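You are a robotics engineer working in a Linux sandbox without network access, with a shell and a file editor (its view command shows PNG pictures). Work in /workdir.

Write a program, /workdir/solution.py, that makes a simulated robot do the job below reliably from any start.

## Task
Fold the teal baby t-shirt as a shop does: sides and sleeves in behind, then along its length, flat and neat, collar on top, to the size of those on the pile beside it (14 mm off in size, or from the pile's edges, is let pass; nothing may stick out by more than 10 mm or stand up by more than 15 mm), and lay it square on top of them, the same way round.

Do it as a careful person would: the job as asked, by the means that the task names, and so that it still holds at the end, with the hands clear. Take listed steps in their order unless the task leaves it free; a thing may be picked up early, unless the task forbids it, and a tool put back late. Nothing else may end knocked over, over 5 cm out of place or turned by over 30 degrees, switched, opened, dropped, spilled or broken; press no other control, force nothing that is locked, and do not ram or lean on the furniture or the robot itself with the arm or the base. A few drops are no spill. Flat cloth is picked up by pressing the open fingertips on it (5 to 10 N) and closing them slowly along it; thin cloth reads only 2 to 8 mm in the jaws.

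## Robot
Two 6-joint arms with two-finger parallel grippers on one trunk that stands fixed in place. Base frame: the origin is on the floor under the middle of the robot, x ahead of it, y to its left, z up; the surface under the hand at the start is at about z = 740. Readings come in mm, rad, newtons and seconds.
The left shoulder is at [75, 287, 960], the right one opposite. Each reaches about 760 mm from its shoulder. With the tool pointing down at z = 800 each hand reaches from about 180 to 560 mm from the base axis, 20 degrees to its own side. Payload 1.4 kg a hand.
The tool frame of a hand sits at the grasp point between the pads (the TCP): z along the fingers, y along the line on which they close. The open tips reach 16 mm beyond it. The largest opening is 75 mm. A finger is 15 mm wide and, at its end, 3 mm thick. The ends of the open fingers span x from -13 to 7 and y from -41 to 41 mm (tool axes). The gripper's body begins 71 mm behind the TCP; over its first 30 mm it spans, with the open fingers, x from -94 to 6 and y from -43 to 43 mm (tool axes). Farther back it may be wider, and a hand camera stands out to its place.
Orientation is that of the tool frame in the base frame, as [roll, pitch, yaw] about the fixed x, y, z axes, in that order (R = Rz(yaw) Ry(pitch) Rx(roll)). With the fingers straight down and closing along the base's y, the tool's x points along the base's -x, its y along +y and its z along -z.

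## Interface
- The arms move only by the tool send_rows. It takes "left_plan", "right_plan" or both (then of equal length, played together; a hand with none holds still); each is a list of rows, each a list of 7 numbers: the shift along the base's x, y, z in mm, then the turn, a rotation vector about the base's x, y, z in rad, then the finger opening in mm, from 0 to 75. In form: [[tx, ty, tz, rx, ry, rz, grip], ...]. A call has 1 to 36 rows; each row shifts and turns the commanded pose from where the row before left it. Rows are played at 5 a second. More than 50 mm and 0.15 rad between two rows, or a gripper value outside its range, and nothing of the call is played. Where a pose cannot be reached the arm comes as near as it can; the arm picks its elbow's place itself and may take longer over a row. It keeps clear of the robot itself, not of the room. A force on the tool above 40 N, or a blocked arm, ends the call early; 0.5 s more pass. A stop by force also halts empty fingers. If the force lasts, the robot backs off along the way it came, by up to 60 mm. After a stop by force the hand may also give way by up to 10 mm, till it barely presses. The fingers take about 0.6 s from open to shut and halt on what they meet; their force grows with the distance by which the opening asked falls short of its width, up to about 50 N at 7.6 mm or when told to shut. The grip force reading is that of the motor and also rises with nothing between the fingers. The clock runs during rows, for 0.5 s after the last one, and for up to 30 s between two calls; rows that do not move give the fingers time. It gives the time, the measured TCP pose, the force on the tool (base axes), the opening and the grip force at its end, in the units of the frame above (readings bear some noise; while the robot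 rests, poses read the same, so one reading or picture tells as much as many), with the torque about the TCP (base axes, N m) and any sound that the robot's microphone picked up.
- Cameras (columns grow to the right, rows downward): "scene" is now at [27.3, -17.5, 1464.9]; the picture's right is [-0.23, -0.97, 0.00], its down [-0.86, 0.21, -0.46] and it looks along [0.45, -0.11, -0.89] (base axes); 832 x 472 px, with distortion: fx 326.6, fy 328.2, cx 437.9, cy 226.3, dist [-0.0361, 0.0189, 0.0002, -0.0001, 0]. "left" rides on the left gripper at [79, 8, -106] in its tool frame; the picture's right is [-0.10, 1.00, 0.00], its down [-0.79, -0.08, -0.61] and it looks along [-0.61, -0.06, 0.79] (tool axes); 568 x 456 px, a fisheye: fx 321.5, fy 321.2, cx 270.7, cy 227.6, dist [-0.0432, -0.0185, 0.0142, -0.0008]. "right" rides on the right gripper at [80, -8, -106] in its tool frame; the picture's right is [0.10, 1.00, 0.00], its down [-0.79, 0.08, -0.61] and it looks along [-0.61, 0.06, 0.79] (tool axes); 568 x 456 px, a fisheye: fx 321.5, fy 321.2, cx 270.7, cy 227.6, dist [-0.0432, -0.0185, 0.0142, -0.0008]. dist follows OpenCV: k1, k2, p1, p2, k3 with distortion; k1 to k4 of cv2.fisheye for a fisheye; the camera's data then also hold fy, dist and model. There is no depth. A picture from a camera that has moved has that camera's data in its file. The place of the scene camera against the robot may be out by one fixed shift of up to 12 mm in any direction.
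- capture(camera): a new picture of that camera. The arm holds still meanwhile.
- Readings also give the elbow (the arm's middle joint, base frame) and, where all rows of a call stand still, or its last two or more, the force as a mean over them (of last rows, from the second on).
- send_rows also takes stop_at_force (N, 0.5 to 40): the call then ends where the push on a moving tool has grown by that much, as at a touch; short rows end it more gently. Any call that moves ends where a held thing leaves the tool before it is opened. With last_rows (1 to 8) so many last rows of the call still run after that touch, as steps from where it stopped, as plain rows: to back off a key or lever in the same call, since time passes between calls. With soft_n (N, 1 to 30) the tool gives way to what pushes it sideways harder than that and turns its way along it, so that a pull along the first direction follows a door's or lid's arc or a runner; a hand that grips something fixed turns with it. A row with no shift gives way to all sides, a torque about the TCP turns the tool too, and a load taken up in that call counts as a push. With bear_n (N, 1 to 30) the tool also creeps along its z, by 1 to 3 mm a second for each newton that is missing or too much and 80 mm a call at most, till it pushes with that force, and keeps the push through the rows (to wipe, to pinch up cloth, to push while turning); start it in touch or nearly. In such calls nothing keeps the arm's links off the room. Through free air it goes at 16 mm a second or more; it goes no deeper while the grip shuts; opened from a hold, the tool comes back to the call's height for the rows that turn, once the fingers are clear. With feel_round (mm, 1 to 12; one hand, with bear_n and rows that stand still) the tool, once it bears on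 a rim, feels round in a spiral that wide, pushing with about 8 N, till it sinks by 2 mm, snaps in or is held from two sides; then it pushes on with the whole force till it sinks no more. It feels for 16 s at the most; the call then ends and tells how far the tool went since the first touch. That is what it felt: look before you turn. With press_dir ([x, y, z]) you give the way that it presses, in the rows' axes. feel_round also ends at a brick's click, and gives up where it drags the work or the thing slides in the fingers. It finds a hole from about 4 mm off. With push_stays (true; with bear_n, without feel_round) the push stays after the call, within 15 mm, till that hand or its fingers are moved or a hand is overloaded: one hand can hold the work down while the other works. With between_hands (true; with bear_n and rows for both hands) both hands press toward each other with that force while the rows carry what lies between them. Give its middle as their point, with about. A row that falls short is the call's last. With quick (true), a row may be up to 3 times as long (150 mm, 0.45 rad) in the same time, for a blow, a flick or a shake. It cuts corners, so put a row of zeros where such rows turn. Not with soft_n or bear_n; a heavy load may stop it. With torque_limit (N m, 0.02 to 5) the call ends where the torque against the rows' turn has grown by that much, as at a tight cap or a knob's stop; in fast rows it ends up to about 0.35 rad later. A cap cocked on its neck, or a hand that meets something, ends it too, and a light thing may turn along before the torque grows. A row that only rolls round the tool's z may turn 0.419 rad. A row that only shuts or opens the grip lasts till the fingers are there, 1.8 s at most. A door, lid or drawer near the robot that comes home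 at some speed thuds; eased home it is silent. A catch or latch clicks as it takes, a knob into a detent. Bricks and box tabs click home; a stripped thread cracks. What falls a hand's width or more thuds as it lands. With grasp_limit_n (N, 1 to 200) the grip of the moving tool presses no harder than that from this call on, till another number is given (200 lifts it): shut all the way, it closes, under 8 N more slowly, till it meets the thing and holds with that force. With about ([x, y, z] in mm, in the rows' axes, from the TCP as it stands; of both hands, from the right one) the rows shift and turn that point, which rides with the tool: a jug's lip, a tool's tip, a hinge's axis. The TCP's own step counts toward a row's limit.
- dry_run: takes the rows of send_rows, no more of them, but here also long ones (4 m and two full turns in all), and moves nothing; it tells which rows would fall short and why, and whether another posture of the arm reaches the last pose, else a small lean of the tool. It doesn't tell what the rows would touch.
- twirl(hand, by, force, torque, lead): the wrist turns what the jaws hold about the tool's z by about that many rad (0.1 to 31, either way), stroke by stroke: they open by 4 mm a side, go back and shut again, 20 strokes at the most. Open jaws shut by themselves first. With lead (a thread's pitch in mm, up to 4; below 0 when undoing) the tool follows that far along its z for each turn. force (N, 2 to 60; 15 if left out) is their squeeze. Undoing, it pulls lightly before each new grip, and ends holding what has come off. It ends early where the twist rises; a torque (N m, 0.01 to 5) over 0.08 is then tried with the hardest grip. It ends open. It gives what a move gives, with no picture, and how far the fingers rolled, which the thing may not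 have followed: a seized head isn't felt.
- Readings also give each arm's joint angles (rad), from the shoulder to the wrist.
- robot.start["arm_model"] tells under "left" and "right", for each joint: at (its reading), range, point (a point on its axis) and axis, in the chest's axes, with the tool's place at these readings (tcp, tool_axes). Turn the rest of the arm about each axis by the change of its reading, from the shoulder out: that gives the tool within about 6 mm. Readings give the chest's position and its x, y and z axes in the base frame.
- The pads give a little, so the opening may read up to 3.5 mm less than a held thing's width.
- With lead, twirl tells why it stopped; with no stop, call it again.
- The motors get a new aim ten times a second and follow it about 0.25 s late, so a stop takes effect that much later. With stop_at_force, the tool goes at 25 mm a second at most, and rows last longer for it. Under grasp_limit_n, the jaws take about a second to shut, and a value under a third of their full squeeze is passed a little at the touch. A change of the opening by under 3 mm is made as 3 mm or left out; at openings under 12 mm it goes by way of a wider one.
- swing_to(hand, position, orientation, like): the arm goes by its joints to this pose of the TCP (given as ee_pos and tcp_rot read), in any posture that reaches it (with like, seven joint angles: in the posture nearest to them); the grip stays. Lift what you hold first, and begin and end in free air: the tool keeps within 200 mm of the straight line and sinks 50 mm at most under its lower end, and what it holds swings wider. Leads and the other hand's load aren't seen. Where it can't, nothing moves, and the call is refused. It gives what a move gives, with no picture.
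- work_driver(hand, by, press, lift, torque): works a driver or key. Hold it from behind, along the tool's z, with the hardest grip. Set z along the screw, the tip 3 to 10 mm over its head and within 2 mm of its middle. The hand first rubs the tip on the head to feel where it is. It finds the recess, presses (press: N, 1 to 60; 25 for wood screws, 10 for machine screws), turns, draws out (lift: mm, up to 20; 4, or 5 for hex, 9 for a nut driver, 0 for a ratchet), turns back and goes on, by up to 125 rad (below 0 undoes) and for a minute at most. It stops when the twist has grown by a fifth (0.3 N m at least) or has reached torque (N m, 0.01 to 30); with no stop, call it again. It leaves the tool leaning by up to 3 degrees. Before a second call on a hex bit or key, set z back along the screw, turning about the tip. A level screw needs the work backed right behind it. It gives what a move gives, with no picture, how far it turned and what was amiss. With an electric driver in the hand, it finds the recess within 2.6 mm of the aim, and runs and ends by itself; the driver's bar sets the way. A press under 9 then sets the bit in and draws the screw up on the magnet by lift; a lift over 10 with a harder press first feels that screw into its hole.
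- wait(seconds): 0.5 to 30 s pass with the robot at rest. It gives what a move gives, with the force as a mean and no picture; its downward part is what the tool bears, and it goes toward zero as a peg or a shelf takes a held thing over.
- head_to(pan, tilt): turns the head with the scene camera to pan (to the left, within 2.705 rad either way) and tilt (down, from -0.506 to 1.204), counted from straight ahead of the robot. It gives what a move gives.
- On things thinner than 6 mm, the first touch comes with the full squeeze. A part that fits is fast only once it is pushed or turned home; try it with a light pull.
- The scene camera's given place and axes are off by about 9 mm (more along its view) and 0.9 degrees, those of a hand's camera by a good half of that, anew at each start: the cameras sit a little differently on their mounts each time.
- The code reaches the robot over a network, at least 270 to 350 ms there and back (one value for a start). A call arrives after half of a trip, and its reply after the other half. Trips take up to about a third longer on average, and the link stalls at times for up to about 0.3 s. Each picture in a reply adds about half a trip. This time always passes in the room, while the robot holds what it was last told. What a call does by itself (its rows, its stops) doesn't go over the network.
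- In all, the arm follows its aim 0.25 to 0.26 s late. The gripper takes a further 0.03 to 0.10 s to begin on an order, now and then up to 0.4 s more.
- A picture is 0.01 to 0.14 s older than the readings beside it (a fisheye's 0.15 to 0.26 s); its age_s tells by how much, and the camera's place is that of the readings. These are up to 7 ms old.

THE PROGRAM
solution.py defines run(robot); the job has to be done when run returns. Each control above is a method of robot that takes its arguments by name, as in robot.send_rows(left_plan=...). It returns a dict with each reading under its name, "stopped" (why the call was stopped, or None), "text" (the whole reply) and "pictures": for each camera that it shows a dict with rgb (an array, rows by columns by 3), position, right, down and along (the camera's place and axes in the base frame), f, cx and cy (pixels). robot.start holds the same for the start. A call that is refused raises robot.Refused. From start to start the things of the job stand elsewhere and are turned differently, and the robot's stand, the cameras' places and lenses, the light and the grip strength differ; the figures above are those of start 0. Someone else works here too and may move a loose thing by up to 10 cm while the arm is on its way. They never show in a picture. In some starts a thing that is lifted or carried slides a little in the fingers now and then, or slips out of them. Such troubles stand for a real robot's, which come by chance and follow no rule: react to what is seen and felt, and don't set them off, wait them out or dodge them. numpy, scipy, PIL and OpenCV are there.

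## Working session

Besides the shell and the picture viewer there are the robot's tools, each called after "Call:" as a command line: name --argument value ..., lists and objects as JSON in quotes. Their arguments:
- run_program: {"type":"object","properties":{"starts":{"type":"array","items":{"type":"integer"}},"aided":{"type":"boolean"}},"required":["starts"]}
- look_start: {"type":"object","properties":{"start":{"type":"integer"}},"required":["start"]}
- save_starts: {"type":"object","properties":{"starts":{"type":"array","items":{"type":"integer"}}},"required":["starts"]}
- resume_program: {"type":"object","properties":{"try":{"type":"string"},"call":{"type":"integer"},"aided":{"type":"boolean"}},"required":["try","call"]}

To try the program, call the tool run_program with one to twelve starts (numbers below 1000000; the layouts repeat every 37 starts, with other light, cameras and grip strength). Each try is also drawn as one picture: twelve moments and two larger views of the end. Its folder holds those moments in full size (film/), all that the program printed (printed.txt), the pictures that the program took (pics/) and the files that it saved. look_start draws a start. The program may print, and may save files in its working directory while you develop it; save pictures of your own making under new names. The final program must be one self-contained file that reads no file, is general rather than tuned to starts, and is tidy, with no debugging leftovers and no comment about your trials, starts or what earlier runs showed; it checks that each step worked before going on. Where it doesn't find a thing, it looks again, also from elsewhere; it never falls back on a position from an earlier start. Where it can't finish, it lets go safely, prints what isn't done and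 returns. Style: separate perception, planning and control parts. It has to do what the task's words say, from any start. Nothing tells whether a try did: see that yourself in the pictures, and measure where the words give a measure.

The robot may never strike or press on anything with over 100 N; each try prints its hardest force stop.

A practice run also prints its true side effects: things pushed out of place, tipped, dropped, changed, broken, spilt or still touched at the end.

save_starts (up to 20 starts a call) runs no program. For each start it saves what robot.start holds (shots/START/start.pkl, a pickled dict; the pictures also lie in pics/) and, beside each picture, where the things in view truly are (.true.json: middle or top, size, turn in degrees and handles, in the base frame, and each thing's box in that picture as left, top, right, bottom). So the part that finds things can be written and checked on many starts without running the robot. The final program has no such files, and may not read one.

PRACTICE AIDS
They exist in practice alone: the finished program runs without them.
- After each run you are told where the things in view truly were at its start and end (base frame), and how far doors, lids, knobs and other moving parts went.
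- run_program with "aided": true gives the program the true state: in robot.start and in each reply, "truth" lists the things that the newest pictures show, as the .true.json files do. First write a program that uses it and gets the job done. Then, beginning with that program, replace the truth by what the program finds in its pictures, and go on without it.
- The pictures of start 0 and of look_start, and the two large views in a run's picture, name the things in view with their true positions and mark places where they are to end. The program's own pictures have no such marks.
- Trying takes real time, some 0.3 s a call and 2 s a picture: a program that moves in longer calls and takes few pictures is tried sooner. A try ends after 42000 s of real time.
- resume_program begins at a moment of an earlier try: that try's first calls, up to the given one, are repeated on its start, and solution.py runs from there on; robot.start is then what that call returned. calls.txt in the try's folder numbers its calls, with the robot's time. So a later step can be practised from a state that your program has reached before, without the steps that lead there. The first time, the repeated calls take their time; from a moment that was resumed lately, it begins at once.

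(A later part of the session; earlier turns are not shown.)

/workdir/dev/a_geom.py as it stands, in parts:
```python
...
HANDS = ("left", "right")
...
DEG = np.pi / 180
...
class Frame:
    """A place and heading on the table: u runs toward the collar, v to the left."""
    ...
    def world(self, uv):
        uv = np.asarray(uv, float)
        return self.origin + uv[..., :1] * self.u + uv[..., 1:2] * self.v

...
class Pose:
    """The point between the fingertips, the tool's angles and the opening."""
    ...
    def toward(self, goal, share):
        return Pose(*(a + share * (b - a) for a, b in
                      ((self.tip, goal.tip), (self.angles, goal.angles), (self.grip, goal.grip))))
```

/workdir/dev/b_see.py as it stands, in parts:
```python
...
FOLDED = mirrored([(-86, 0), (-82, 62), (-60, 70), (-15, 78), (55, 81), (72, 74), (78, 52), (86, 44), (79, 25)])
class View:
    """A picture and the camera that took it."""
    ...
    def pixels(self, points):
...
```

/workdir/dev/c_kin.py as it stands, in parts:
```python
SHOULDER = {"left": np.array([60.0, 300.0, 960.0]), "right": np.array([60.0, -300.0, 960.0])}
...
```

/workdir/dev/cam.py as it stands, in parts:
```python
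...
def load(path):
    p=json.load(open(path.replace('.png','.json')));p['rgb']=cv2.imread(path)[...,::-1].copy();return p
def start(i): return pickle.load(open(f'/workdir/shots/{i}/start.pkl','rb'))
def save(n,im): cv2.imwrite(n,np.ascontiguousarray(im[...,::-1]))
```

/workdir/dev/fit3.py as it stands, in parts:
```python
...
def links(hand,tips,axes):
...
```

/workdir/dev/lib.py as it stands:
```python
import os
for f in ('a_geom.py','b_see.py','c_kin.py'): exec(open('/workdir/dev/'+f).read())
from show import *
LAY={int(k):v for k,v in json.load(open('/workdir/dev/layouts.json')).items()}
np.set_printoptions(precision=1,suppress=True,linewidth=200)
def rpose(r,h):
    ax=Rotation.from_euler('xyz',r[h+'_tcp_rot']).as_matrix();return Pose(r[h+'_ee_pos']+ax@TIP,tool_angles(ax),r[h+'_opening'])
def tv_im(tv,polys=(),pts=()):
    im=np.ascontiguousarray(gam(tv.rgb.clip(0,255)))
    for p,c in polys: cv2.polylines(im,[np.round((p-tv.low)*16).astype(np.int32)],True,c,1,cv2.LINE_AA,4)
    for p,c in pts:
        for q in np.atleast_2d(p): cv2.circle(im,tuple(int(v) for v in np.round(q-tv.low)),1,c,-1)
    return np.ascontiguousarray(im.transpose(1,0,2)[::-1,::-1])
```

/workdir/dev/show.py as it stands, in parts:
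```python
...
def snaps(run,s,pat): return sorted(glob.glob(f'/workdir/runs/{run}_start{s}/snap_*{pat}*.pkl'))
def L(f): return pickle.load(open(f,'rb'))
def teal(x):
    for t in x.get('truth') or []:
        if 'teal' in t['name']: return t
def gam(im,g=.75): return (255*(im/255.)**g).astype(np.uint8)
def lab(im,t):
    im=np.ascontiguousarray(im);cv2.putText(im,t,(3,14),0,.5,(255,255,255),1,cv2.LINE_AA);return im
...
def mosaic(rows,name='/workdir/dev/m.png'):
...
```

```bash
cd /workdir/dev; cat > t.py <<'E'
from lib import *
rows=[]
for pair in ((0,12),(23,24),(3,30),(6,9)):
    r=[]
    for s in pair:
      for p in ('packet_scene','hang_scene','_end_scene'):
        fs=snaps('011',s,p)
        f=fs[0];x=L(f);t=teal(x)
        px=View(x['pic']).pixels(np.array(t['centre'],float)).astype(int)
        im=x['pic']['rgb'][max(px[1]-70,0):px[1]+70,px[0]-70:px[0]+70]
        r.append(lab(gam(cv2.resize(im,(252,252),interpolation=cv2.INTER_CUBIC)),str(s)+p+' %d'%t['top_z']))
    rows.append(r)
mosaic(rows)
E
python3 t.py; grep -h "^{" ../runs/011_start{0,12,23,24,3,30,6,9}/log.txt | cut -c1-200; for s in 0 12 23 24 3 30 6 9; do grep PINCH ../runs/011_start$s/log.txt | tail -1; done
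```

```text
{'cu': 224, 'hemv': 70, 'shv': 84, 'arch': 0.45, 'sweep': 28, 'hin': 17, 'hem': 344, 'tilt': 42, 'cuff': (28, 4, 0.4), 'hemp': (32, 4, 0.3), 'pack': (34, 2, 0.1), 'test': (0, 0)}
{'cu': 224, 'hemv': 70, 'shv': 84, 'arch': 0.45, 'sweep': 28, 'hin': 17, 'hem': 344, 'tilt': 42, 'cuff': (24, 4, 0.2), 'hemp': (32, 4, 0.3), 'pack': (26, 5, 0.1), 'test': (-12, 0)}
{'cu': 224, 'hemv': 70, 'shv': 84, 'arch': 0.45, 'sweep': 16, 'hin': 17, 'hem': 344, 'tilt': 30, 'cuff': (28, 4, 0.4), 'hemp': (32, 4, 0.3), 'pack': (34, 2, 0.1), 'test': (0, 0)}
{'cu': 224, 'hemv': 70, 'shv': 84, 'arch': 0.45, 'sweep': 28, 'hin': 17, 'hem': 344, 'tilt': 42, 'cuff': (28, 4, 0.4), 'hemp': (38, 4, 0.3), 'pack': (42, 0, 0.5), 'test': (0, -12)}
{'cu': 224, 'hemv': 70, 'shv': 84, 'arch': 0.45, 'sweep': 28, 'hin': 17, 'hem': 344, 'tilt': 42, 'cuff': (32, 6, 0.5), 'hemp': (32, 4, 0.3), 'pack': (42, 2, 0.1), 'test': (12, 0)}
{'cu': 212, 'hemv': 70, 'shv': 84, 'arch': 0.45, 'sweep': 36, 'hin': 17, 'hem': 344, 'tilt': 42, 'cuff': (28, 4, 0.4), 'hemp': (32, 4, 0.3), 'pack': (34, 2, 0.1), 'test': (12, 0)}
{'cu': 224, 'hemv': 70, 'shv': 84, 'arch': 0.45, 'sweep': 28, 'hin': 17, 'hem': 344, 'tilt': 42, 'cuff': (24, 4, 0.5), 'hemp': (32, 4, 0.3), 'pack': (34, 0, 0.5), 'test': (12, 0)}
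{'cu': 212, 'hemv': 70, 'shv': 84, 'arch': 0.52, 'sweep': 16, 'hin': 17, 'hem': 344, 'tilt': 42, 'cuff': (28, 4, 0.4), 'hemp': (32, 4, 0.3), 'pack': (34, 2, 0.1), 'test': (0, 0)}
PINCH left 0 True 8.4 0
PINCH left 0 True 8.4 0
PINCH left 0 True 4.4 0
PINCH left 0 True 6.4 0
PINCH left 0 True 7.3 0
PINCH left 0 True 4.0 0
PINCH left 0 True 6.3 0
PINCH left 0 True 4.9 0
```

View /workdir/dev/m.png

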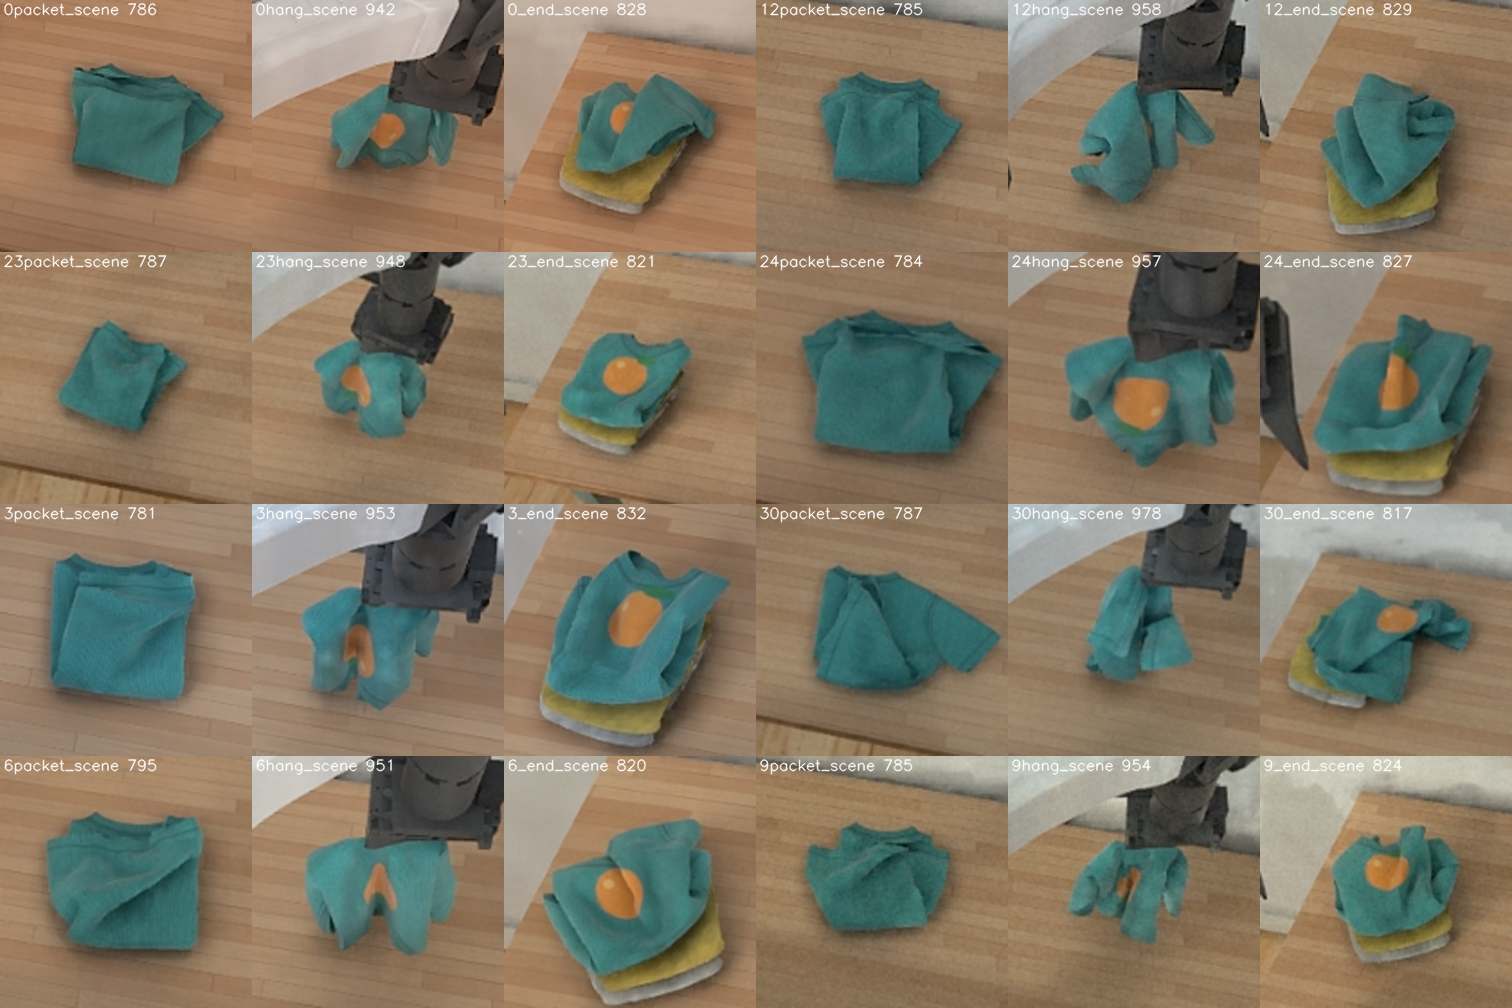

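```bash
cd /workdir/dev; cat > t.py <<'E'
from lib import *
print(LAY[0])
out=[]
for i,l in LAY.items():
    P=Frame(l['pile'],l['pang']);S=SHOULDER['right'][:2];SL=SHOULDER['left'][:2]
    d=[np.linalg.norm(P.world(q)-S) for q in ((-72,-62),(0,-62),(85,-62),(-72,62))]
    dl=[np.linalg.norm(P.world(q)-SL) for q in ((-72,62),(0,80),(85,62))]
    far=l['pivot'][0]+337;left=l['pivot'][1]+75+740
    b=P.world(FOLDED)
    out.append((d[0],i,np.round(l['pile']),round(l['pang']/DEG),np.round(d),np.round(dl),'room far %d near %d left %d'%(far-b[:,0].max(),b[:,0].min()-(far-490),left-b[:,1].max()),'hem',np.round(l['hem'])))
for o in sorted(out,key=lambda o:o[0]): print(*o[1:])
E
python3 t.py; cat /workdir/shots/0/pics/000_scene.true.json | head -c 1500
```

```text
{'centre': [453.0, -36.0], 'hem': [270.5, -33.5], 'ang': -0.016057014037251904, 'pivot': [391.0, -374.0], 'pile': [490.0, 307.0], 'pang': -0.12217304763960307}
33 [376. 248.] 6 [541. 584. 641. 647.] [238. 309. 394.] room far 261 near 49 left 56 hem [ 275. -102.]
27 [291. 287.] 4 [545. 575. 620. 662.] [161. 235. 316.] room far 248 near 66 left 69 hem [180. -70.]
35 [311. 286.] -24 [581. 575. 580. 704.] [222. 290. 354.] room far 220 near 72 left 65 hem [178. -40.]
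2 [388. 292.] 22 [582. 640. 711. 666.] [239. 305. 392.] room far 143 near 150 left 53 hem [180. -58.]
4 [350. 312.] 16 [583. 632. 695. 683.] [210. 282. 367.] room far 233 near 66 left 85 hem [214. -29.]
34 [402. 294.] 15 [591. 643. 709. 685.] [259. 329. 415.] room far 181 near 118 left 54 hem [273. -78.]
21 [354. 328.] 6 [604. 641. 692. 715.] [231. 305. 385.] room far 233 near 77 left 26 hem [254. -67.]
22 [381. 300.] -20 [612. 619. 638. 736.] [287. 356. 423.] room far 151 near 144 left 54 hem [198. -82.]
32 [378. 338.] 22 [618. 673. 743. 706.] [238. 309. 395.] room far 203 near 90 left 57 hem [207.  -6.]
25 [399. 333.] 20 [623. 678. 747. 712.] [259. 330. 415.] room far 233 near 62 left 63 hem [328.  -8.]
28 [345. 346.] -2 [623. 649. 688. 742.] [242. 314. 387.] room far 195 near 121 left 65 hem [221.   2.]
17 [362. 353.] 24 [624. 680. 750. 712.] [226. 298. 383.] room far 219 near 73 left 41 hem [238.  15.]
15 [485. 287.] 7 [630. 681. 745. 727.] [348. 421. 505.] room far 152 near 158 left 66 hem [274. -50.]
3 [378. 339.] -4 [630. 657. 696. 749.] [272. 345. 418.] room far 211 near 103 left 73 hem [234.  14.]
12 [349. 367.] 22 [632. 685. 751. 725.] [222. 295. 378.] room far 232 near 61 left 78 hem [284.  32.]
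31 [426. 323.] -4 [636. 668. 712. 752.] [312. 386. 462.] room far 163 near 151 left 39 hem [214. -70.]
11 [304. 364.] -14 [641. 646. 661. 765.] [236. 299. 357.] room far 229 near 71 left 44 hem [182. -14.]
9 [413. 352.] 28 [647. 709. 784. 722.] [270. 338. 425.] room far 116 near 173 left 39 hem [180. -12.]
14 [468. 322.] 11 [649. 701. 766. 744.] [333. 405. 490.] room far 167 near 137 left 28 hem [279. -80.]
0 [490. 307.] -7 [656. 690. 737. 770.] [374. 448. 525.] room far 147 near 163 left 54 hem [270. -34.]
20 [435. 351.] 12 [657. 706. 769. 755.] [307. 381. 464.] room far 249 near 53 left 99 hem [314.  28.]
13 [383. 371.] 2 [657. 690. 737. 772.] [281. 354. 428.] room far 207 near 109 left 37 hem [280.   8.]
10 [335. 402.] 15 [662. 705. 762. 767.] [237. 311. 387.] room far 248 near 51 left 46 hem [236.  56.]
29 [434. 357.] -6 [672. 700. 740. 789.] [334. 406. 478.] room far 153 near 157 left 54 hem [234.  -4.]
8 [362. 410.] 3 [685. 716. 760. 801.] [282. 353. 422.] room far 227 near 88 left 47 hem [228.  50.]
36 [430. 385.] 4 [688. 727. 779. 798.] [326. 400. 476.] room far 159 near 155 left 71 hem [272.  48.]
26 [371. 417.] 14 [689. 733. 791. 793.] [277. 351. 427.] room far 212 near 88 left 32 hem [262.  36.]
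6 [418. 396.] 32 [689. 753. 830. 758.] [286. 356. 442.] room far 159 near 127 left 44 hem [242.  43.]
19 [332. 422.] 0 [690. 714. 750. 809.] [272. 339. 402.] room far 260 near 58 left 38 hem [253.  46.]
18 [336. 426.] -7 [701. 717. 743. 824.] [289. 352. 408.] room far 251 near 59 left 35 hem [242.  24.]
1 [379. 389.] -26 [703. 697. 701. 826.] [332. 389. 436.] room far 201 near 90 left 60 hem [194.  34.]
7 [384. 423.] -2 [709. 735. 774. 827.] [316. 385. 450.] room far 206 near 110 left 38 hem [255.  42.]
23 [439. 404.] -10 [720. 741. 774. 840.] [365. 433. 497.] room far 246 near 59 left 57 hem [351.  62.]
30 [549. 410.] -5 [773. 809. 857. 885.] [459. 531. 602.] room far 139 near 173 left 51 hem [340.  52.]
24 [457. 469.] 6 [775. 814. 867. 883.] [389. 461. 532.] room far 230 near 80 left 35 hem [306. 116.]
16 [492. 455.] -19 [798. 809. 830. 921.] [451. 513. 564.] room far 140 near 156 left 50 hem [283.  74.]
5 [511. 472.] 12 [800. 849. 911. 897.] [427. 501. 578.] room far 173 near 129 left 28 hem [351. 112.]
{"time_s": 0.0, "things": [{"name": "teal baby t-shirt", "centre": [453.0, -36.0, 742.0], "corners": [[268.0, -168.0, 742.0], [537.0, -247.0, 743.0], [544.0, 171.0, 743.0], [273.0, 101.0, 745.0]], "top_z": 749.0, "own_corners": [[268.0, -168.0, 742.0], [273.0, 101.0, 745.0], [544.0, 171.0, 743.0], [537.0, -247.0, 743.0]], "lies_open": 1.0, "neck": [613.0, -39.0, 742.0], "box": [341, 154, 483, 289]}, {"name": "larder left door", "centre": [398.0, -525.0, 998.0], "handles": [[355.0, -645.0, 1050.0]], "moves": "turns", "axis": [0.0, 0.0, -1.0], "pivot": [391.0, -374.0, 0.0], "now": 0.0, "shut_open": [0.0, 98.0], "box": [502, -30, 864, 281]}, {"name": "folded yellow baby t-shirt", "centre": [490.0, 307.0, 770.0], "size": [163.0, 178.0, 20.0], "yaw": -97.0, "tilt": 0, "foot_top_z":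 [760.0, 780.0], "box": [234, 192, 291, 253]}, {"name": "folded white baby t-shirt", "centre": [487.0, 304.0, 750.0], "size": [163.0, 178.0, 20.0], "yaw": -100.0, "tilt": 0, "foot_top_z": [738.0, 762.0], "box": [234, 246, 293, 259]}]}
```

```bash
cd /workdir/runs; ls 012_start2/film 012_start30/film; tail -5 012_start2/log.txt | cut -c1-300; python3 - <<'E'
from PIL import Image
import glob
fs=sorted(glob.glob('/workdir/runs/012_start2/film/*'));print(Image.open(fs[0]).size)
fs2=sorted(glob.glob('/workdir/runs/012_start30/film/*'))
a=Image.open(fs[-3]);b=Image.open(fs2[-3])
M=Image.new('RGB',(a.width+b.width,a.height));M.paste(a,(0,0));M.paste(b,(a.width,0));M.save('/workdir/dev/m.png')
E
```

```text
012_start2/film:
00_0s.png
01_4s.png
02_4s.png
03_13s.png
04_19s.png
05_19s.png
06_26s.png
07_26s.png
08_27s.png
09_35s.png
10_35s.png
11_35s.png

012_start30/film:
00_0s.png
01_0s.png
02_4s.png
03_4s.png
04_4s.png
05_4s.png
06_14s.png
07_14s.png
08_14s.png
09_14s.png
10_14s.png
11_14s.png
    ~~~~^^^^^^^^^^^^^^^^^^^^^^^^^^^^^^^^^^^^^^^^^^^^^^^^^^^^^^^^^^^^^^^^^^^^^^^^^^^^^^^^^^^^^^^^^^^^^^^^^^^
  File "solution.py", line 582, in must
    raise Trouble('stopped')
<run_path>.Trouble: stopped

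(640, 400)
```

View /workdir/dev/m.png

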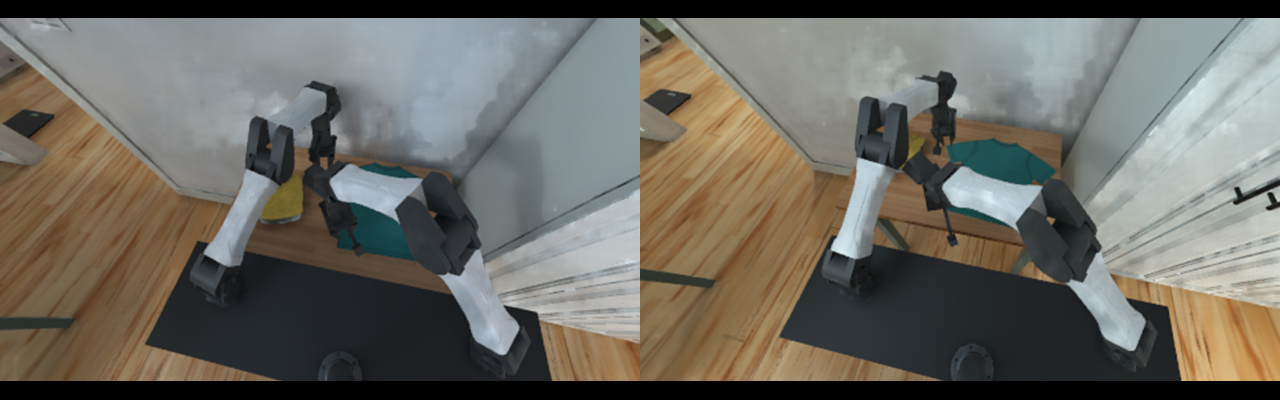

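```bash
cd /workdir/runs; tail -22 012_start2/log.txt | head -12 | cut -c1-420; echo; tail -20 012_start30/log.txt | head -8 | cut -c1-420; tail -3 012_start2/calls.txt | cut -c1-300; python3 - <<'E'
import numpy as np
np.set_printoptions(precision=0,suppress=True)
print(np.load('/tmp/S.npy'))
E
python3 - <<'E'
import pickle
s=pickle.load(open('/workdir/shots/0/start.pkl','rb'));print(s['arm_model']['left'])
E
```

```text
   TRUE pile [388.0, 292.0, 770.0] -68.0
slid [81.  -6.3] -0.4 81.1
side left spare 7.0 [array([10., -3., -7.]), array([-14.,  20., -25.]), array([27.,  0.,  0.]), array([-23.,   3.,  19.])]
 t34.6 w279 n14 |l tip [466 149 813] err [-35.7 14.8 47.4] r[ 2 10 -1] F [-2 0 -1] op 26.1 |r tip [271 58 788] err [-1.5 -3.6 23.6] r[ 0 -0 -1] F [ 2 5 -1] op 29.0 stopped in row 13 (left hand): the arm was blocked (forearm on something outside); the commanded pose is now the measured one
      ['the left forearm leant on something, up to 539 N', 'hardest press of base, trunk or arm so far: 538 N', 'stops so far: 1', 'stopped in row 13 (left hand): the arm was blocked (forearm on something outside); the commanded pose is now the measured one']
Traceback (most recent call last):
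  File "solution.py", line 928, in run
    job.length(job.sides())
               ~~~~~~~~~^^
  File "solution.py", line 791, in sides
    self.take(grabs, SHIRT, F)
    ~~~~~~~~~^^^^^^^^^^^^^^^^^

side left spare 7.8 [array([13., 13., -4.]), array([-33.,  28.,   5.]), array([29., 26.,  0.]), array([-54., -19.,  15.])]
 t13.7 w49 n16 |l tip [585 228 786] err [-2.2 0 21.3] r[ 1 0 -1] F [-8 2 0] op 26.0 |r tip [344 151 804] err [-15 -34.8 39.7] r[-1 2 -3] F [ 2 5 -1] op 35.0 stopped in row 14 (right hand): the arm was blocked; the commanded pose is now the measured one
      ['the right forearm leant on something, up to 11 N', 'stops so far: 1', 'stopped in row 14 (right hand): the arm was blocked; the commanded pose is now the measured one', 'right hand out of reach, approached as far as the arm can: row 13 (row 13: the arm would meet the other arm; short by 24.0 mm and 0.035 rad)']
Traceback (most recent call last):
  File "solution.py", line 928, in run
    job.length(job.sides())
               ~~~~~~~~~^^
  File "solution.py", line 791, in sides
10 26.2 s send_rows
11 26.5 s capture
12 34.6 s send_rows
[[   0.  173.   -4.   13.   23.]
 [   0.  209. -102.  -51.   16.]
 [   1.   26.   11.  -31.    1.]
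 [   1.   53.   14.   28.   29.]
 [   1.   96. -109.  -11.    3.]
 [   1.    1.   -2.   46.   52.]
 [   1.  159.   23.   16.   11.]
 [   1.  224.    1.  -22.    3.]
 [   1.  200.   -5.   26.    9.]
 [   2.  -41.   41.   46.   13.]
 [   2.   -8.  -38.   71.   12.]
 [   2.   85.   -1.   76.   10.]
 [   2.   47.   -3.  123.   16.]
 [   2.   29.   -1.   10.   11.]
 [   3.  -43.   -1. -143.    9.]
 [   3.  -55.   66.  -58.    9.]
 [   3.  -26.  -58.  -95.    5.]
 [   3.  -68.   69. -104.    7.]
 [   3.  -79.  -59.  -83.    8.]
 [   3.   82.  -20. -165.   11.]
 [   3.   44.    3. -129.   12.]
 [   3.  -79.  -14.  -37.    8.]
 [   3.  -21.   -4.   11.    5.]]
{'at': [0.71506, 0.196, 0.0, 1.45456, 1.48859, 1.56434, 0.7114], 'range': [[-2.58309, 3.01942], [-1.53589, 2.05949], [0.0, 0.0], [0.03491, 3.05433], [-1.53589, 1.53589], [0.03491, 3.10669], [-2.05949, 2.05949]], 'point': [[60.0, 300.0, -40.9], [75.1, 286.9, 0.0], [75.1, 286.9, 0.0], [113.9, 253.2, 258.9], [301.9, 89.9, 299.3], [331.9, 63.9, 225.4], [302.0, 89.6, 190.0]], 'axis': [[0.0, 0.0, -1.0], [0.6556, 0.7551, 0.0], [0.0, 0.0, 0.0], [0.6556, 0.7551, 0.0], [0.6556, 0.7551, 0.0], [0.7551, -0.6556, 0.0026], [0.0023, 0.0066, 1.0]], 'slides': [False, False, False, False, False, False, False], 'tcp': [257.7, 88.9, 59.1], 'tool_axes': [[-1.0, 0.0036, 0.0023], [0.0036, 1.0, -0.0066], [-0.0023, -0.0066, -1.0]]}
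```

```bash
cd /workdir/dev; cat > t.py <<'E'
from fit3 import *
# wall hit
p=Pose([466,149,813],np.array([10,-3,-7])*DEG,26)
for lean in (-3,7,-13):
    p=Pose([466,149,813],np.array([10,lean,-7])*DEG,26)
    o,R=links('left',p.tip[None],p.axes[None]);print(lean,'wrist',o[0,2],'axes',R[0,2].T.round(2).tolist(),'wall',LAY[2]['pivot'][0]+337)
p=Pose([585,228,786],np.array([13,13,-4])*DEG,26);q=Pose([344,151,804],np.array([29,26,0])*DEG,26)
a=links('left',p.tip[None],p.axes[None]);b=links('right',q.tip[None],q.axes[None]);print(a[0],b[0],b[1][0,2].T.round(2))
E
python3 t.py; grep -c . ../runs/013_start0/probe.pkl; python3 - <<'E'
from PIL import Image
a=Image.open('/workdir/runs/012_start30/film/09_14s.png').crop((190,40,400,270)).resize((840,920),Image.LANCZOS)
b=Image.open('/workdir/runs/012_start2/film/09_35s.png').crop((230,60,440,290)).resize((840,920),Image.LANCZOS)
M=Image.new('RGB',(1680,920));M.paste(a,(0,0));M.paste(b,(840,0));M=M.point(lambda v:255*(v/255)**.6).resize((1260,690));M.save('/workdir/dev/m.png')
E
```

```text
-3 wrist [ 516.7  180.7 1065.3] axes [[0.0, -0.0, -1.0], [0.25, 0.97, -0.0], [0.97, -0.25, 0.0]] wall 628.0
7 wrist [ 473.6  179.  1071.2] axes [[0.16, -0.05, -0.99], [0.28, 0.96, -0.0], [0.95, -0.28, 0.16]] wall 628.0
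-13 wrist [ 558.9  181.9 1052. ] axes [[-0.16, 0.04, -0.99], [0.23, 0.97, -0.0], [0.96, -0.23, -0.16]] wall 628.0
[[[  79.9  297.8  960. ]
  [ 318.8  271.2 1069. ]
  [ 568.5  243.5 1045.4]
  [ 583.1  228.7  802. ]]] [[[  70.  -282.7  960. ]
  [ 173.8 -102.7 1123. ]
  [ 295.3  108.  1056.2]
  [ 339.4  148.5  819.3]]] [[ 0.2  0.3 -0.9]
 [-0.9  0.5  0. ]
 [ 0.5  0.8  0.4]]
22721
```

View /workdir/dev/m.png

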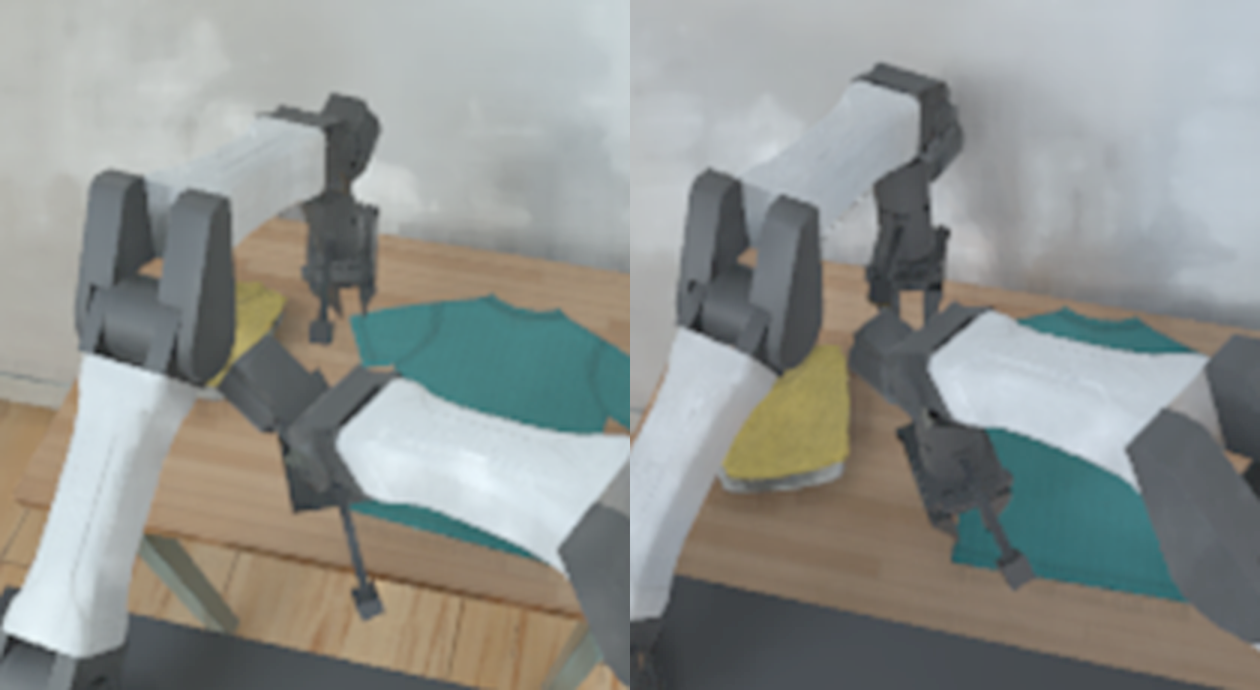

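```bash
cd /workdir/dev; cat > fit4.py <<'E'
from lib import *
import re,collections
from fit3 import links
hit=[];free=[]
for f in glob.glob('../runs/013_*/probe.pkl'):
    for paths,text in pickle.load(open(f,'rb')):
        P={h:[Pose(t,a,0) for t,a in v] for h,v in paths.items()}
        m=[(int(a),b,float(c)) for a,b,c in re.findall(r'\(row (\d+): ([^;]*); short by ([\d.]+)',text)]
        if not m:
            if 'fall short' not in text: free+=[{h:P[h][k] for h in P} for k in (-1,)]
            continue
        k,w,d=min(m)
        if k<=3 or 'other' not in w: continue
        step=max(np.linalg.norm(P[h][k-1].tip-P[h][k-2].tip) for h in P)
        hit.append({h:P[h][k-2].toward(P[h][k-1],np.clip(1-d/step,0,1)*.6+.2) for h in P})
def pack(X): return [links(h,np.array([p[h].tip for p in X]),np.array([p[h].axes for p in X])) for h in HANDS]
H,Fr=pack(hit),pack(free)
S=[(0,90,0,0,34),(0,145,0,0,34),(0,200,0,0,34),(1,0,18,0,38),(1,0,-18,0,38),(1,20,20,50,36),(1,20,-20,50,36),(1,70,0,45,40),(1,120,0,32,32),(1,165,0,21,32),(1,210,0,10,32),(2,0,10,0,36),(2,0,-10,0,36),(2,70,0,0,32),(2,70,0,45,34),(2,70,0,85,34),
    (3,-45,0,-141,32),(3,-11,25,-71,26),(3,-11,-25,-71,26),(3,-73,30,-79,26),(3,-73,-30,-79,26),(3,93,0,-122,20),(3,40,0,-120,12),(3,-8,0,-33,22),(3,3,0,5,12)]
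link=np.array([s[0] for s in S]);S0=np.array([s[1:] for s in S],float)
def pts(F,S): return F[0][:,link]+np.einsum('nkij,kj->nki',F[1][:,link],S[:,:3])
def gap(X,S,jac=False):
    d=pts(X[0],S)[:,:,None]-pts(X[1],S)[:,None];n=np.linalg.norm(d,axis=3);D=(n-S[:,3][:,None]-S[:,3]).reshape(len(d),-1)
    a=D.argmin(1);r=np.arange(len(d));i,j=a//len(S),a%len(S)
    if not jac: return D[r,a],i,j
    u=d[r,i,j]/n[r,i,j][:,None];J=np.zeros((len(d),len(S),4))
    J[r,i,:3]+=np.einsum('ni,nij->nj',u,X[0][1][r,link[i]]);J[r,j,:3]-=np.einsum('ni,nij->nj',u,X[1][1][r,link[j]]);J[r,i,3]-=1;J[r,j,3]-=1
    return J.reshape(len(d),-1)
pc=lambda a:np.percentile(a,[0,1,5,25,50,75,95,99,100])
if __name__=='__main__':
    print(len(hit),len(free))
    g,i,j=gap(H,S0);print(pc(g),pc(gap(Fr,S0)[0]))
    c=collections.defaultdict(list)
    for a,b,v in zip(i,j,g): c[min(a,b),max(a,b)].append(v)
    for k,v in sorted(c.items(),key=lambda kv:-len(kv[1]))[:22]: print(S[k[0]],S[k[1]],len(v),np.percentile(v,[0,25,50,75,100]).round())
E
python3 fit4.py
```

```text
669 664
[-49.6 -38.5 -29.2 -18.1 -10.4  -2.1  13.5  22.5  43. ] [-64.8 -60.8 -51.2 -35.7 -16.5   9.6  32.9  48.4  68.8]
(2, 0, 10, 0, 36) (2, 70, 0, 85, 34) 54 [-21. -11.  -4.   0.  10.]
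(2, 0, -10, 0, 36) (2, 70, 0, 85, 34) 51 [-21. -12.  -5.  -0.  10.]
(2, 70, 0, 85, 34) (3, 93, 0, -122, 20) 48 [-38. -21. -12.  -8.  10.]
(2, 70, 0, 45, 34) (2, 70, 0, 85, 34) 42 [-27. -18. -12.  -7.   4.]
(2, 70, 0, 0, 32) (2, 70, 0, 85, 34) 41 [-27. -14.  -9.  -7.   9.]
(2, 70, 0, 85, 34) (2, 70, 0, 85, 34) 33 [-23. -14. -11.  -6.   6.]
(2, 70, 0, 85, 34) (3, -45, 0, -141, 32) 32 [-23. -18. -15. -10.   1.]
(3, -73, -30, -79, 26) (3, 93, 0, -122, 20) 28 [-36. -21. -16.  -6.  37.]
(3, -73, 30, -79, 26) (3, -73, -30, -79, 26) 28 [-50. -34. -29. -21.  -7.]
(3, -73, 30, -79, 26) (3, 93, 0, -122, 20) 27 [-26. -21. -12.   1.  27.]
(2, 70, 0, 85, 34) (3, 40, 0, -120, 12) 27 [-23. -19. -15.  -9.  -4.]
(1, 210, 0, 10, 32) (2, 70, 0, 85, 34) 22 [-15.  -9.  -4.   5.  13.]
(2, 70, 0, 85, 34) (3, -73, -30, -79, 26) 16 [-24. -17. -11.  -2.  11.]
(1, 165, 0, 21, 32) (2, 70, 0, 85, 34) 16 [-20. -17. -13.   2.  10.]
(2, 70, 0, 85, 34) (3, -73, 30, -79, 26) 15 [-28. -15. -11.  -4.   7.]
(3, -73, 30, -79, 26) (3, -73, 30, -79, 26) 13 [-37. -35. -31. -19.  -4.]
(3, -45, 0, -141, 32) (3, 93, 0, -122, 20) 13 [-28. -19. -17. -12.  -7.]
(3, -11, -25, -71, 26) (3, 93, 0, -122, 20) 13 [-40. -28. -26. -19.   1.]
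(2, 70, 0, 85, 34) (3, -11, 25, -71, 26) 12 [-28. -18. -12.  -6.  -2.]
(2, 70, 0, 85, 34) (3, -11, -25, -71, 26) 12 [-25. -16. -11.  -4.   1.]
(1, 0, -18, 0, 38) (2, 70, 0, 85, 34) 10 [-14.  -9.   3.  10.  17.]
(1, 120, 0, 32, 32) (2, 70, 0, 85, 34) 10 [-3.  7. 14. 19. 25.]
```

```bash
cd /workdir/dev; cat > t.py <<'E'
from fit4 import *
def table(X):
    d=pts(X[0],S0)[:,:,None]-pts(X[1],S0)[:,None];return np.linalg.norm(d,axis=3)-S0[:,3][:,None]-S0[:,3]
grp=np.array([0,0,0,1,1,1,1,1,1,1,1,2,2,2,2,2,3,3,3,3,3,4,4,5,5]);names='upper fore wrist body cam fingers'.split()
D=table(Fr);E=table(H)
for a in range(6):
    for b in range(a,6):
        m=((grp[:,None]==a)&(grp==b))|((grp[:,None]==b)&(grp==a))
        v=D[:,m].min(1);w=E[:,m].min(1);top=(w<=E.min((1,2))+1e-9)
        if v.min()<15 or top.any(): print(names[a],names[b],'free',np.sort(v)[[0,2,5,10,20]].round(),'n<0',(v<0).sum(),'hits',top.sum(),np.percentile(w[top],[0,25,50,75,95,100]).round() if top.any() else '')
E
python3 t.py
```

```text
upper wrist free [ 8. 19. 25. 30. 39.] n<0 0 hits 21 [-14.  -1.  14.  17.  20.  20.]
upper cam free [31. 39. 45. 60. 69.] n<0 0 hits 1 [28. 28. 28. 28. 28. 28.]
fore fore free [-45. -41. -37. -28. -15.] n<0 33 hits 0 
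fore wrist free [-59. -49. -36. -32. -26.] n<0 76 hits 86 [-20.  -6.   6.  13.  22.  43.]
wrist wrist free [-65. -64. -62. -59. -53.] n<0 242 hits 221 [-27. -14.  -9.  -3.   4.  10.]
wrist body free [-51. -46. -40. -35. -31.] n<0 145 hits 91 [-28. -17. -12.  -5.   6.  17.]
wrist cam free [-31. -25. -19. -11.  -5.] n<0 29 hits 81 [-38. -20. -12.  -7.   2.  10.]
wrist fingers free [ 7. 34. 41. 54. 70.] n<0 0 hits 0 
body body free [-54. -50. -48. -46. -44.] n<0 311 hits 66 [-50. -33. -24. -16.  -5.   2.]
body cam free [-40. -37. -35. -32. -25.] n<0 154 hits 91 [-40. -23. -18.  -7.  13.  37.]
body fingers free [-24. -18. -17. -14. -12.] n<0 97 hits 1 [-12. -12. -12. -12. -12. -12.]
cam cam free [-23. -13. -10.  -7.  -1.] n<0 22 hits 2 [-23. -19. -16. -13. -10.  -9.]
cam fingers free [-15.  -1.   2.  10.  22.] n<0 4 hits 8 [-28. -24. -20. -13.  -5.  -2.]
fingers fingers free [-41. -37. -36. -32. -27.] n<0 159 hits 0 
```

```bash
cd /workdir/dev; cat > t.py <<'E'
from fit4 import *
n=0;cnt=collections.Counter()
for f in glob.glob('../runs/013_*/probe.pkl'):
    for paths,text in pickle.load(open(f,'rb')):
        cnt[re.sub(r'[-\d.]+','#',text)[:130]]+=1
for k,v in cnt.most_common(6): print(v,k)
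f=glob.glob('../runs/013_*/probe.pkl')[0]
for paths,text in pickle.load(open(f,'rb'))[:14]:
    P=[{h:Pose(*paths[h][k],0) for h in HANDS} for k in range(len(paths['left']))]
    g=gap(pack(P),S0)[0];print(g.round().astype(int).tolist());print('   ',text[:330].replace('\n',' '))
E
python3 t.py
```

```text
664 every row is in reach
72 left hand would fall short: row # (row #: the arm would meet the other arm; short by # mm and # rad; another posture of the arm re
49 right hand would fall short: row # (row #: the arm would meet the other arm; short by # mm and # rad; another posture of the arm r
20 left hand would fall short: row #, # (row #: the arm would meet the other arm; short by # mm and # rad; another posture of the arm
18 right hand would fall short: row #, #, #, # (row #: the arm would meet the other arm; short by # mm and # rad; another posture of 
17 right hand would fall short: row #, #, # (row #: the arm would meet the other arm; short by # mm and # rad; another posture of the
[114, 114, 106, 98, 91, 83, 75, 68, 60, 53, 45, 38, 31, 24, 17, 11, 5, -1, -6, -14, -23, -31, -39, -46, -49, -46]
    right hand would fall short: row 20, 21, 22, 23, 24, 25, 26 (row 20: the arm would meet the other arm; short by 4.0 mm and 0.0 rad; another posture of the arm reaches the last pose)
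[118, 118, 110, 102, 94, 86, 78, 70, 62, 54, 46, 38, 30, 23, 15, 8, 2, -5, -10, -14, -16, -16, -14, -18, -25, -31, -30, -28]
    left hand would fall short: row 27, 28 (row 27: the arm would meet the other arm; short by 6.0 mm and 0.0 rad; another posture of the arm reaches the last pose)
[110, 110, 103, 97, 91, 85, 79, 74, 70, 65, 62, 57, 53, 50, 47, 44, 42, 40, 35, 29, 24, 19, 15, 13, 11, 10, 10, 12, 14, 15, 12]
    every row is in reach
[56, 56, 48, 40, 32, 25, 19, 13, 7, 3, 0, -2, -4, -12, -20, -28, -35, -40, -44, -44, -45, -44, -47, -52, -53, -49, -42, -39, -43, -44, -46]
    left hand would fall short: row 15, 16, 17, 18, 19, 20, 21, 22, 23, 24, 25, 26, 27, 28, 29, 30, 31 (row 15: the arm would meet the other arm; short by 10.0 mm and 0.0 rad; another posture of the arm reaches the last pose)
[222, 222, 213, 204, 195, 186, 177, 168, 159, 150, 141, 132, 124, 115, 106, 97, 88, 79, 70, 62, 53, 44, 36, 27, 19, 11, 3, -5, -12, -18, -23, -25, -24, -21, -15]
    every row is in reach
[197, 197, 189, 180, 171, 162, 154, 145, 136, 128, 119, 111, 102, 94, 86, 78, 70, 62, 54, 47, 39, 33, 26, 21, 16]
    every row is in reach
[64, 71, 65, 61, 56, 52, 48, 45, 42, 39, 38, 33, 28, 24, 21, 18, 11, 5, 0, -5, -10, -13, -16, -18, -19]
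    right hand would fall short: row 14, 15, 16, 17, 18, 19, 20, 21, 22, 23, 24, 25 (row 14: the arm would meet the other arm; short by 6.0 mm and 0.0 rad; another posture of the arm reaches the last pose)
[139, 144, 141, 138, 132, 126, 120, 114, 108, 102, 97, 92, 87, 82, 78, 72, 65, 57, 50, 42, 35, 28, 22, 16, 10, 5, 1, -2, -5, -7]
    every row is in reach
[160, 160, 153, 145, 138, 131, 124, 117, 110, 103, 97, 90, 84, 78, 72, 67, 61, 57, 52, 48, 45, 42, 39, 36, 33, 29, 26, 24, 20, 14, 9, 3, -1, -5, -7]
    right hand would fall short: row 35 (row 35: the arm would meet the other arm; short by 6.0 mm and 0.0 rad; another posture of the arm reaches the last pose)
[76, 76, 67, 57, 48, 39, 30, 21, 13, 4, -4, -12, -19, -26, -31, -34, -35, -32, -29, -37, -43, -46, -44, -39, -32, -24, -21, -19, -15, -9, -3, 3, 7]
    left hand would fall short: row 15, 16, 17, 18, 19, 20, 21, 22, 23, 24, 25, 26, 27, 28, 29, 30, 31, 32, 33 (row 15: the arm would meet the other arm; short by 7.0 mm and 0.0 rad; another posture of the arm reaches the last pose)
[239, 239, 230, 221, 212, 203, 194, 185, 177, 168, 159, 150, 141, 132, 123, 114, 106, 97, 88, 79, 71, 62, 54, 45, 37, 28, 20, 13, 5, -2, -8, -13, -18, -24, -27]
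    every row is in reach
[94, 94, 86, 77, 69, 60, 52, 44, 36, 28, 20, 13, 6, 0, -5, -10, -13, -14, -17, -26, -34, -42, -49, -52, -51]
    right hand would fall short: row 18 (row 18: the arm would meet the other arm; short by 4.0 mm and 0.0 rad; another posture of the arm reaches the last pose)
[91, 91, 83, 76, 69, 62, 53, 45, 36, 28, 20, 13, 6, -2, -9, -16, -22, -27, -33, -36, -35, -31, -24, -23, -21, -18, -13, -7, -1, 6, 13, 21, 28, 36, 44]
    right hand would fall short: row 16, 17, 18, 19, 20, 21, 22, 23, 24, 25, 26, 27, 28, 29, 30, 31, 32, 33, 34, 35 (row 16: the arm would meet the other arm; short by 9.0 mm and 0.0 rad; another posture of the arm reaches the last pose)
[69, 69, 62, 55, 49, 42, 36, 31, 26, 21, 14, 6, -2, -11, -19, -27, -34, -41, -39, -32, -24, -16, -8, -4, -4, -1, 2, 7, 12, 18, 24, 31, 38, 36, 35]
    every row is in reach
```

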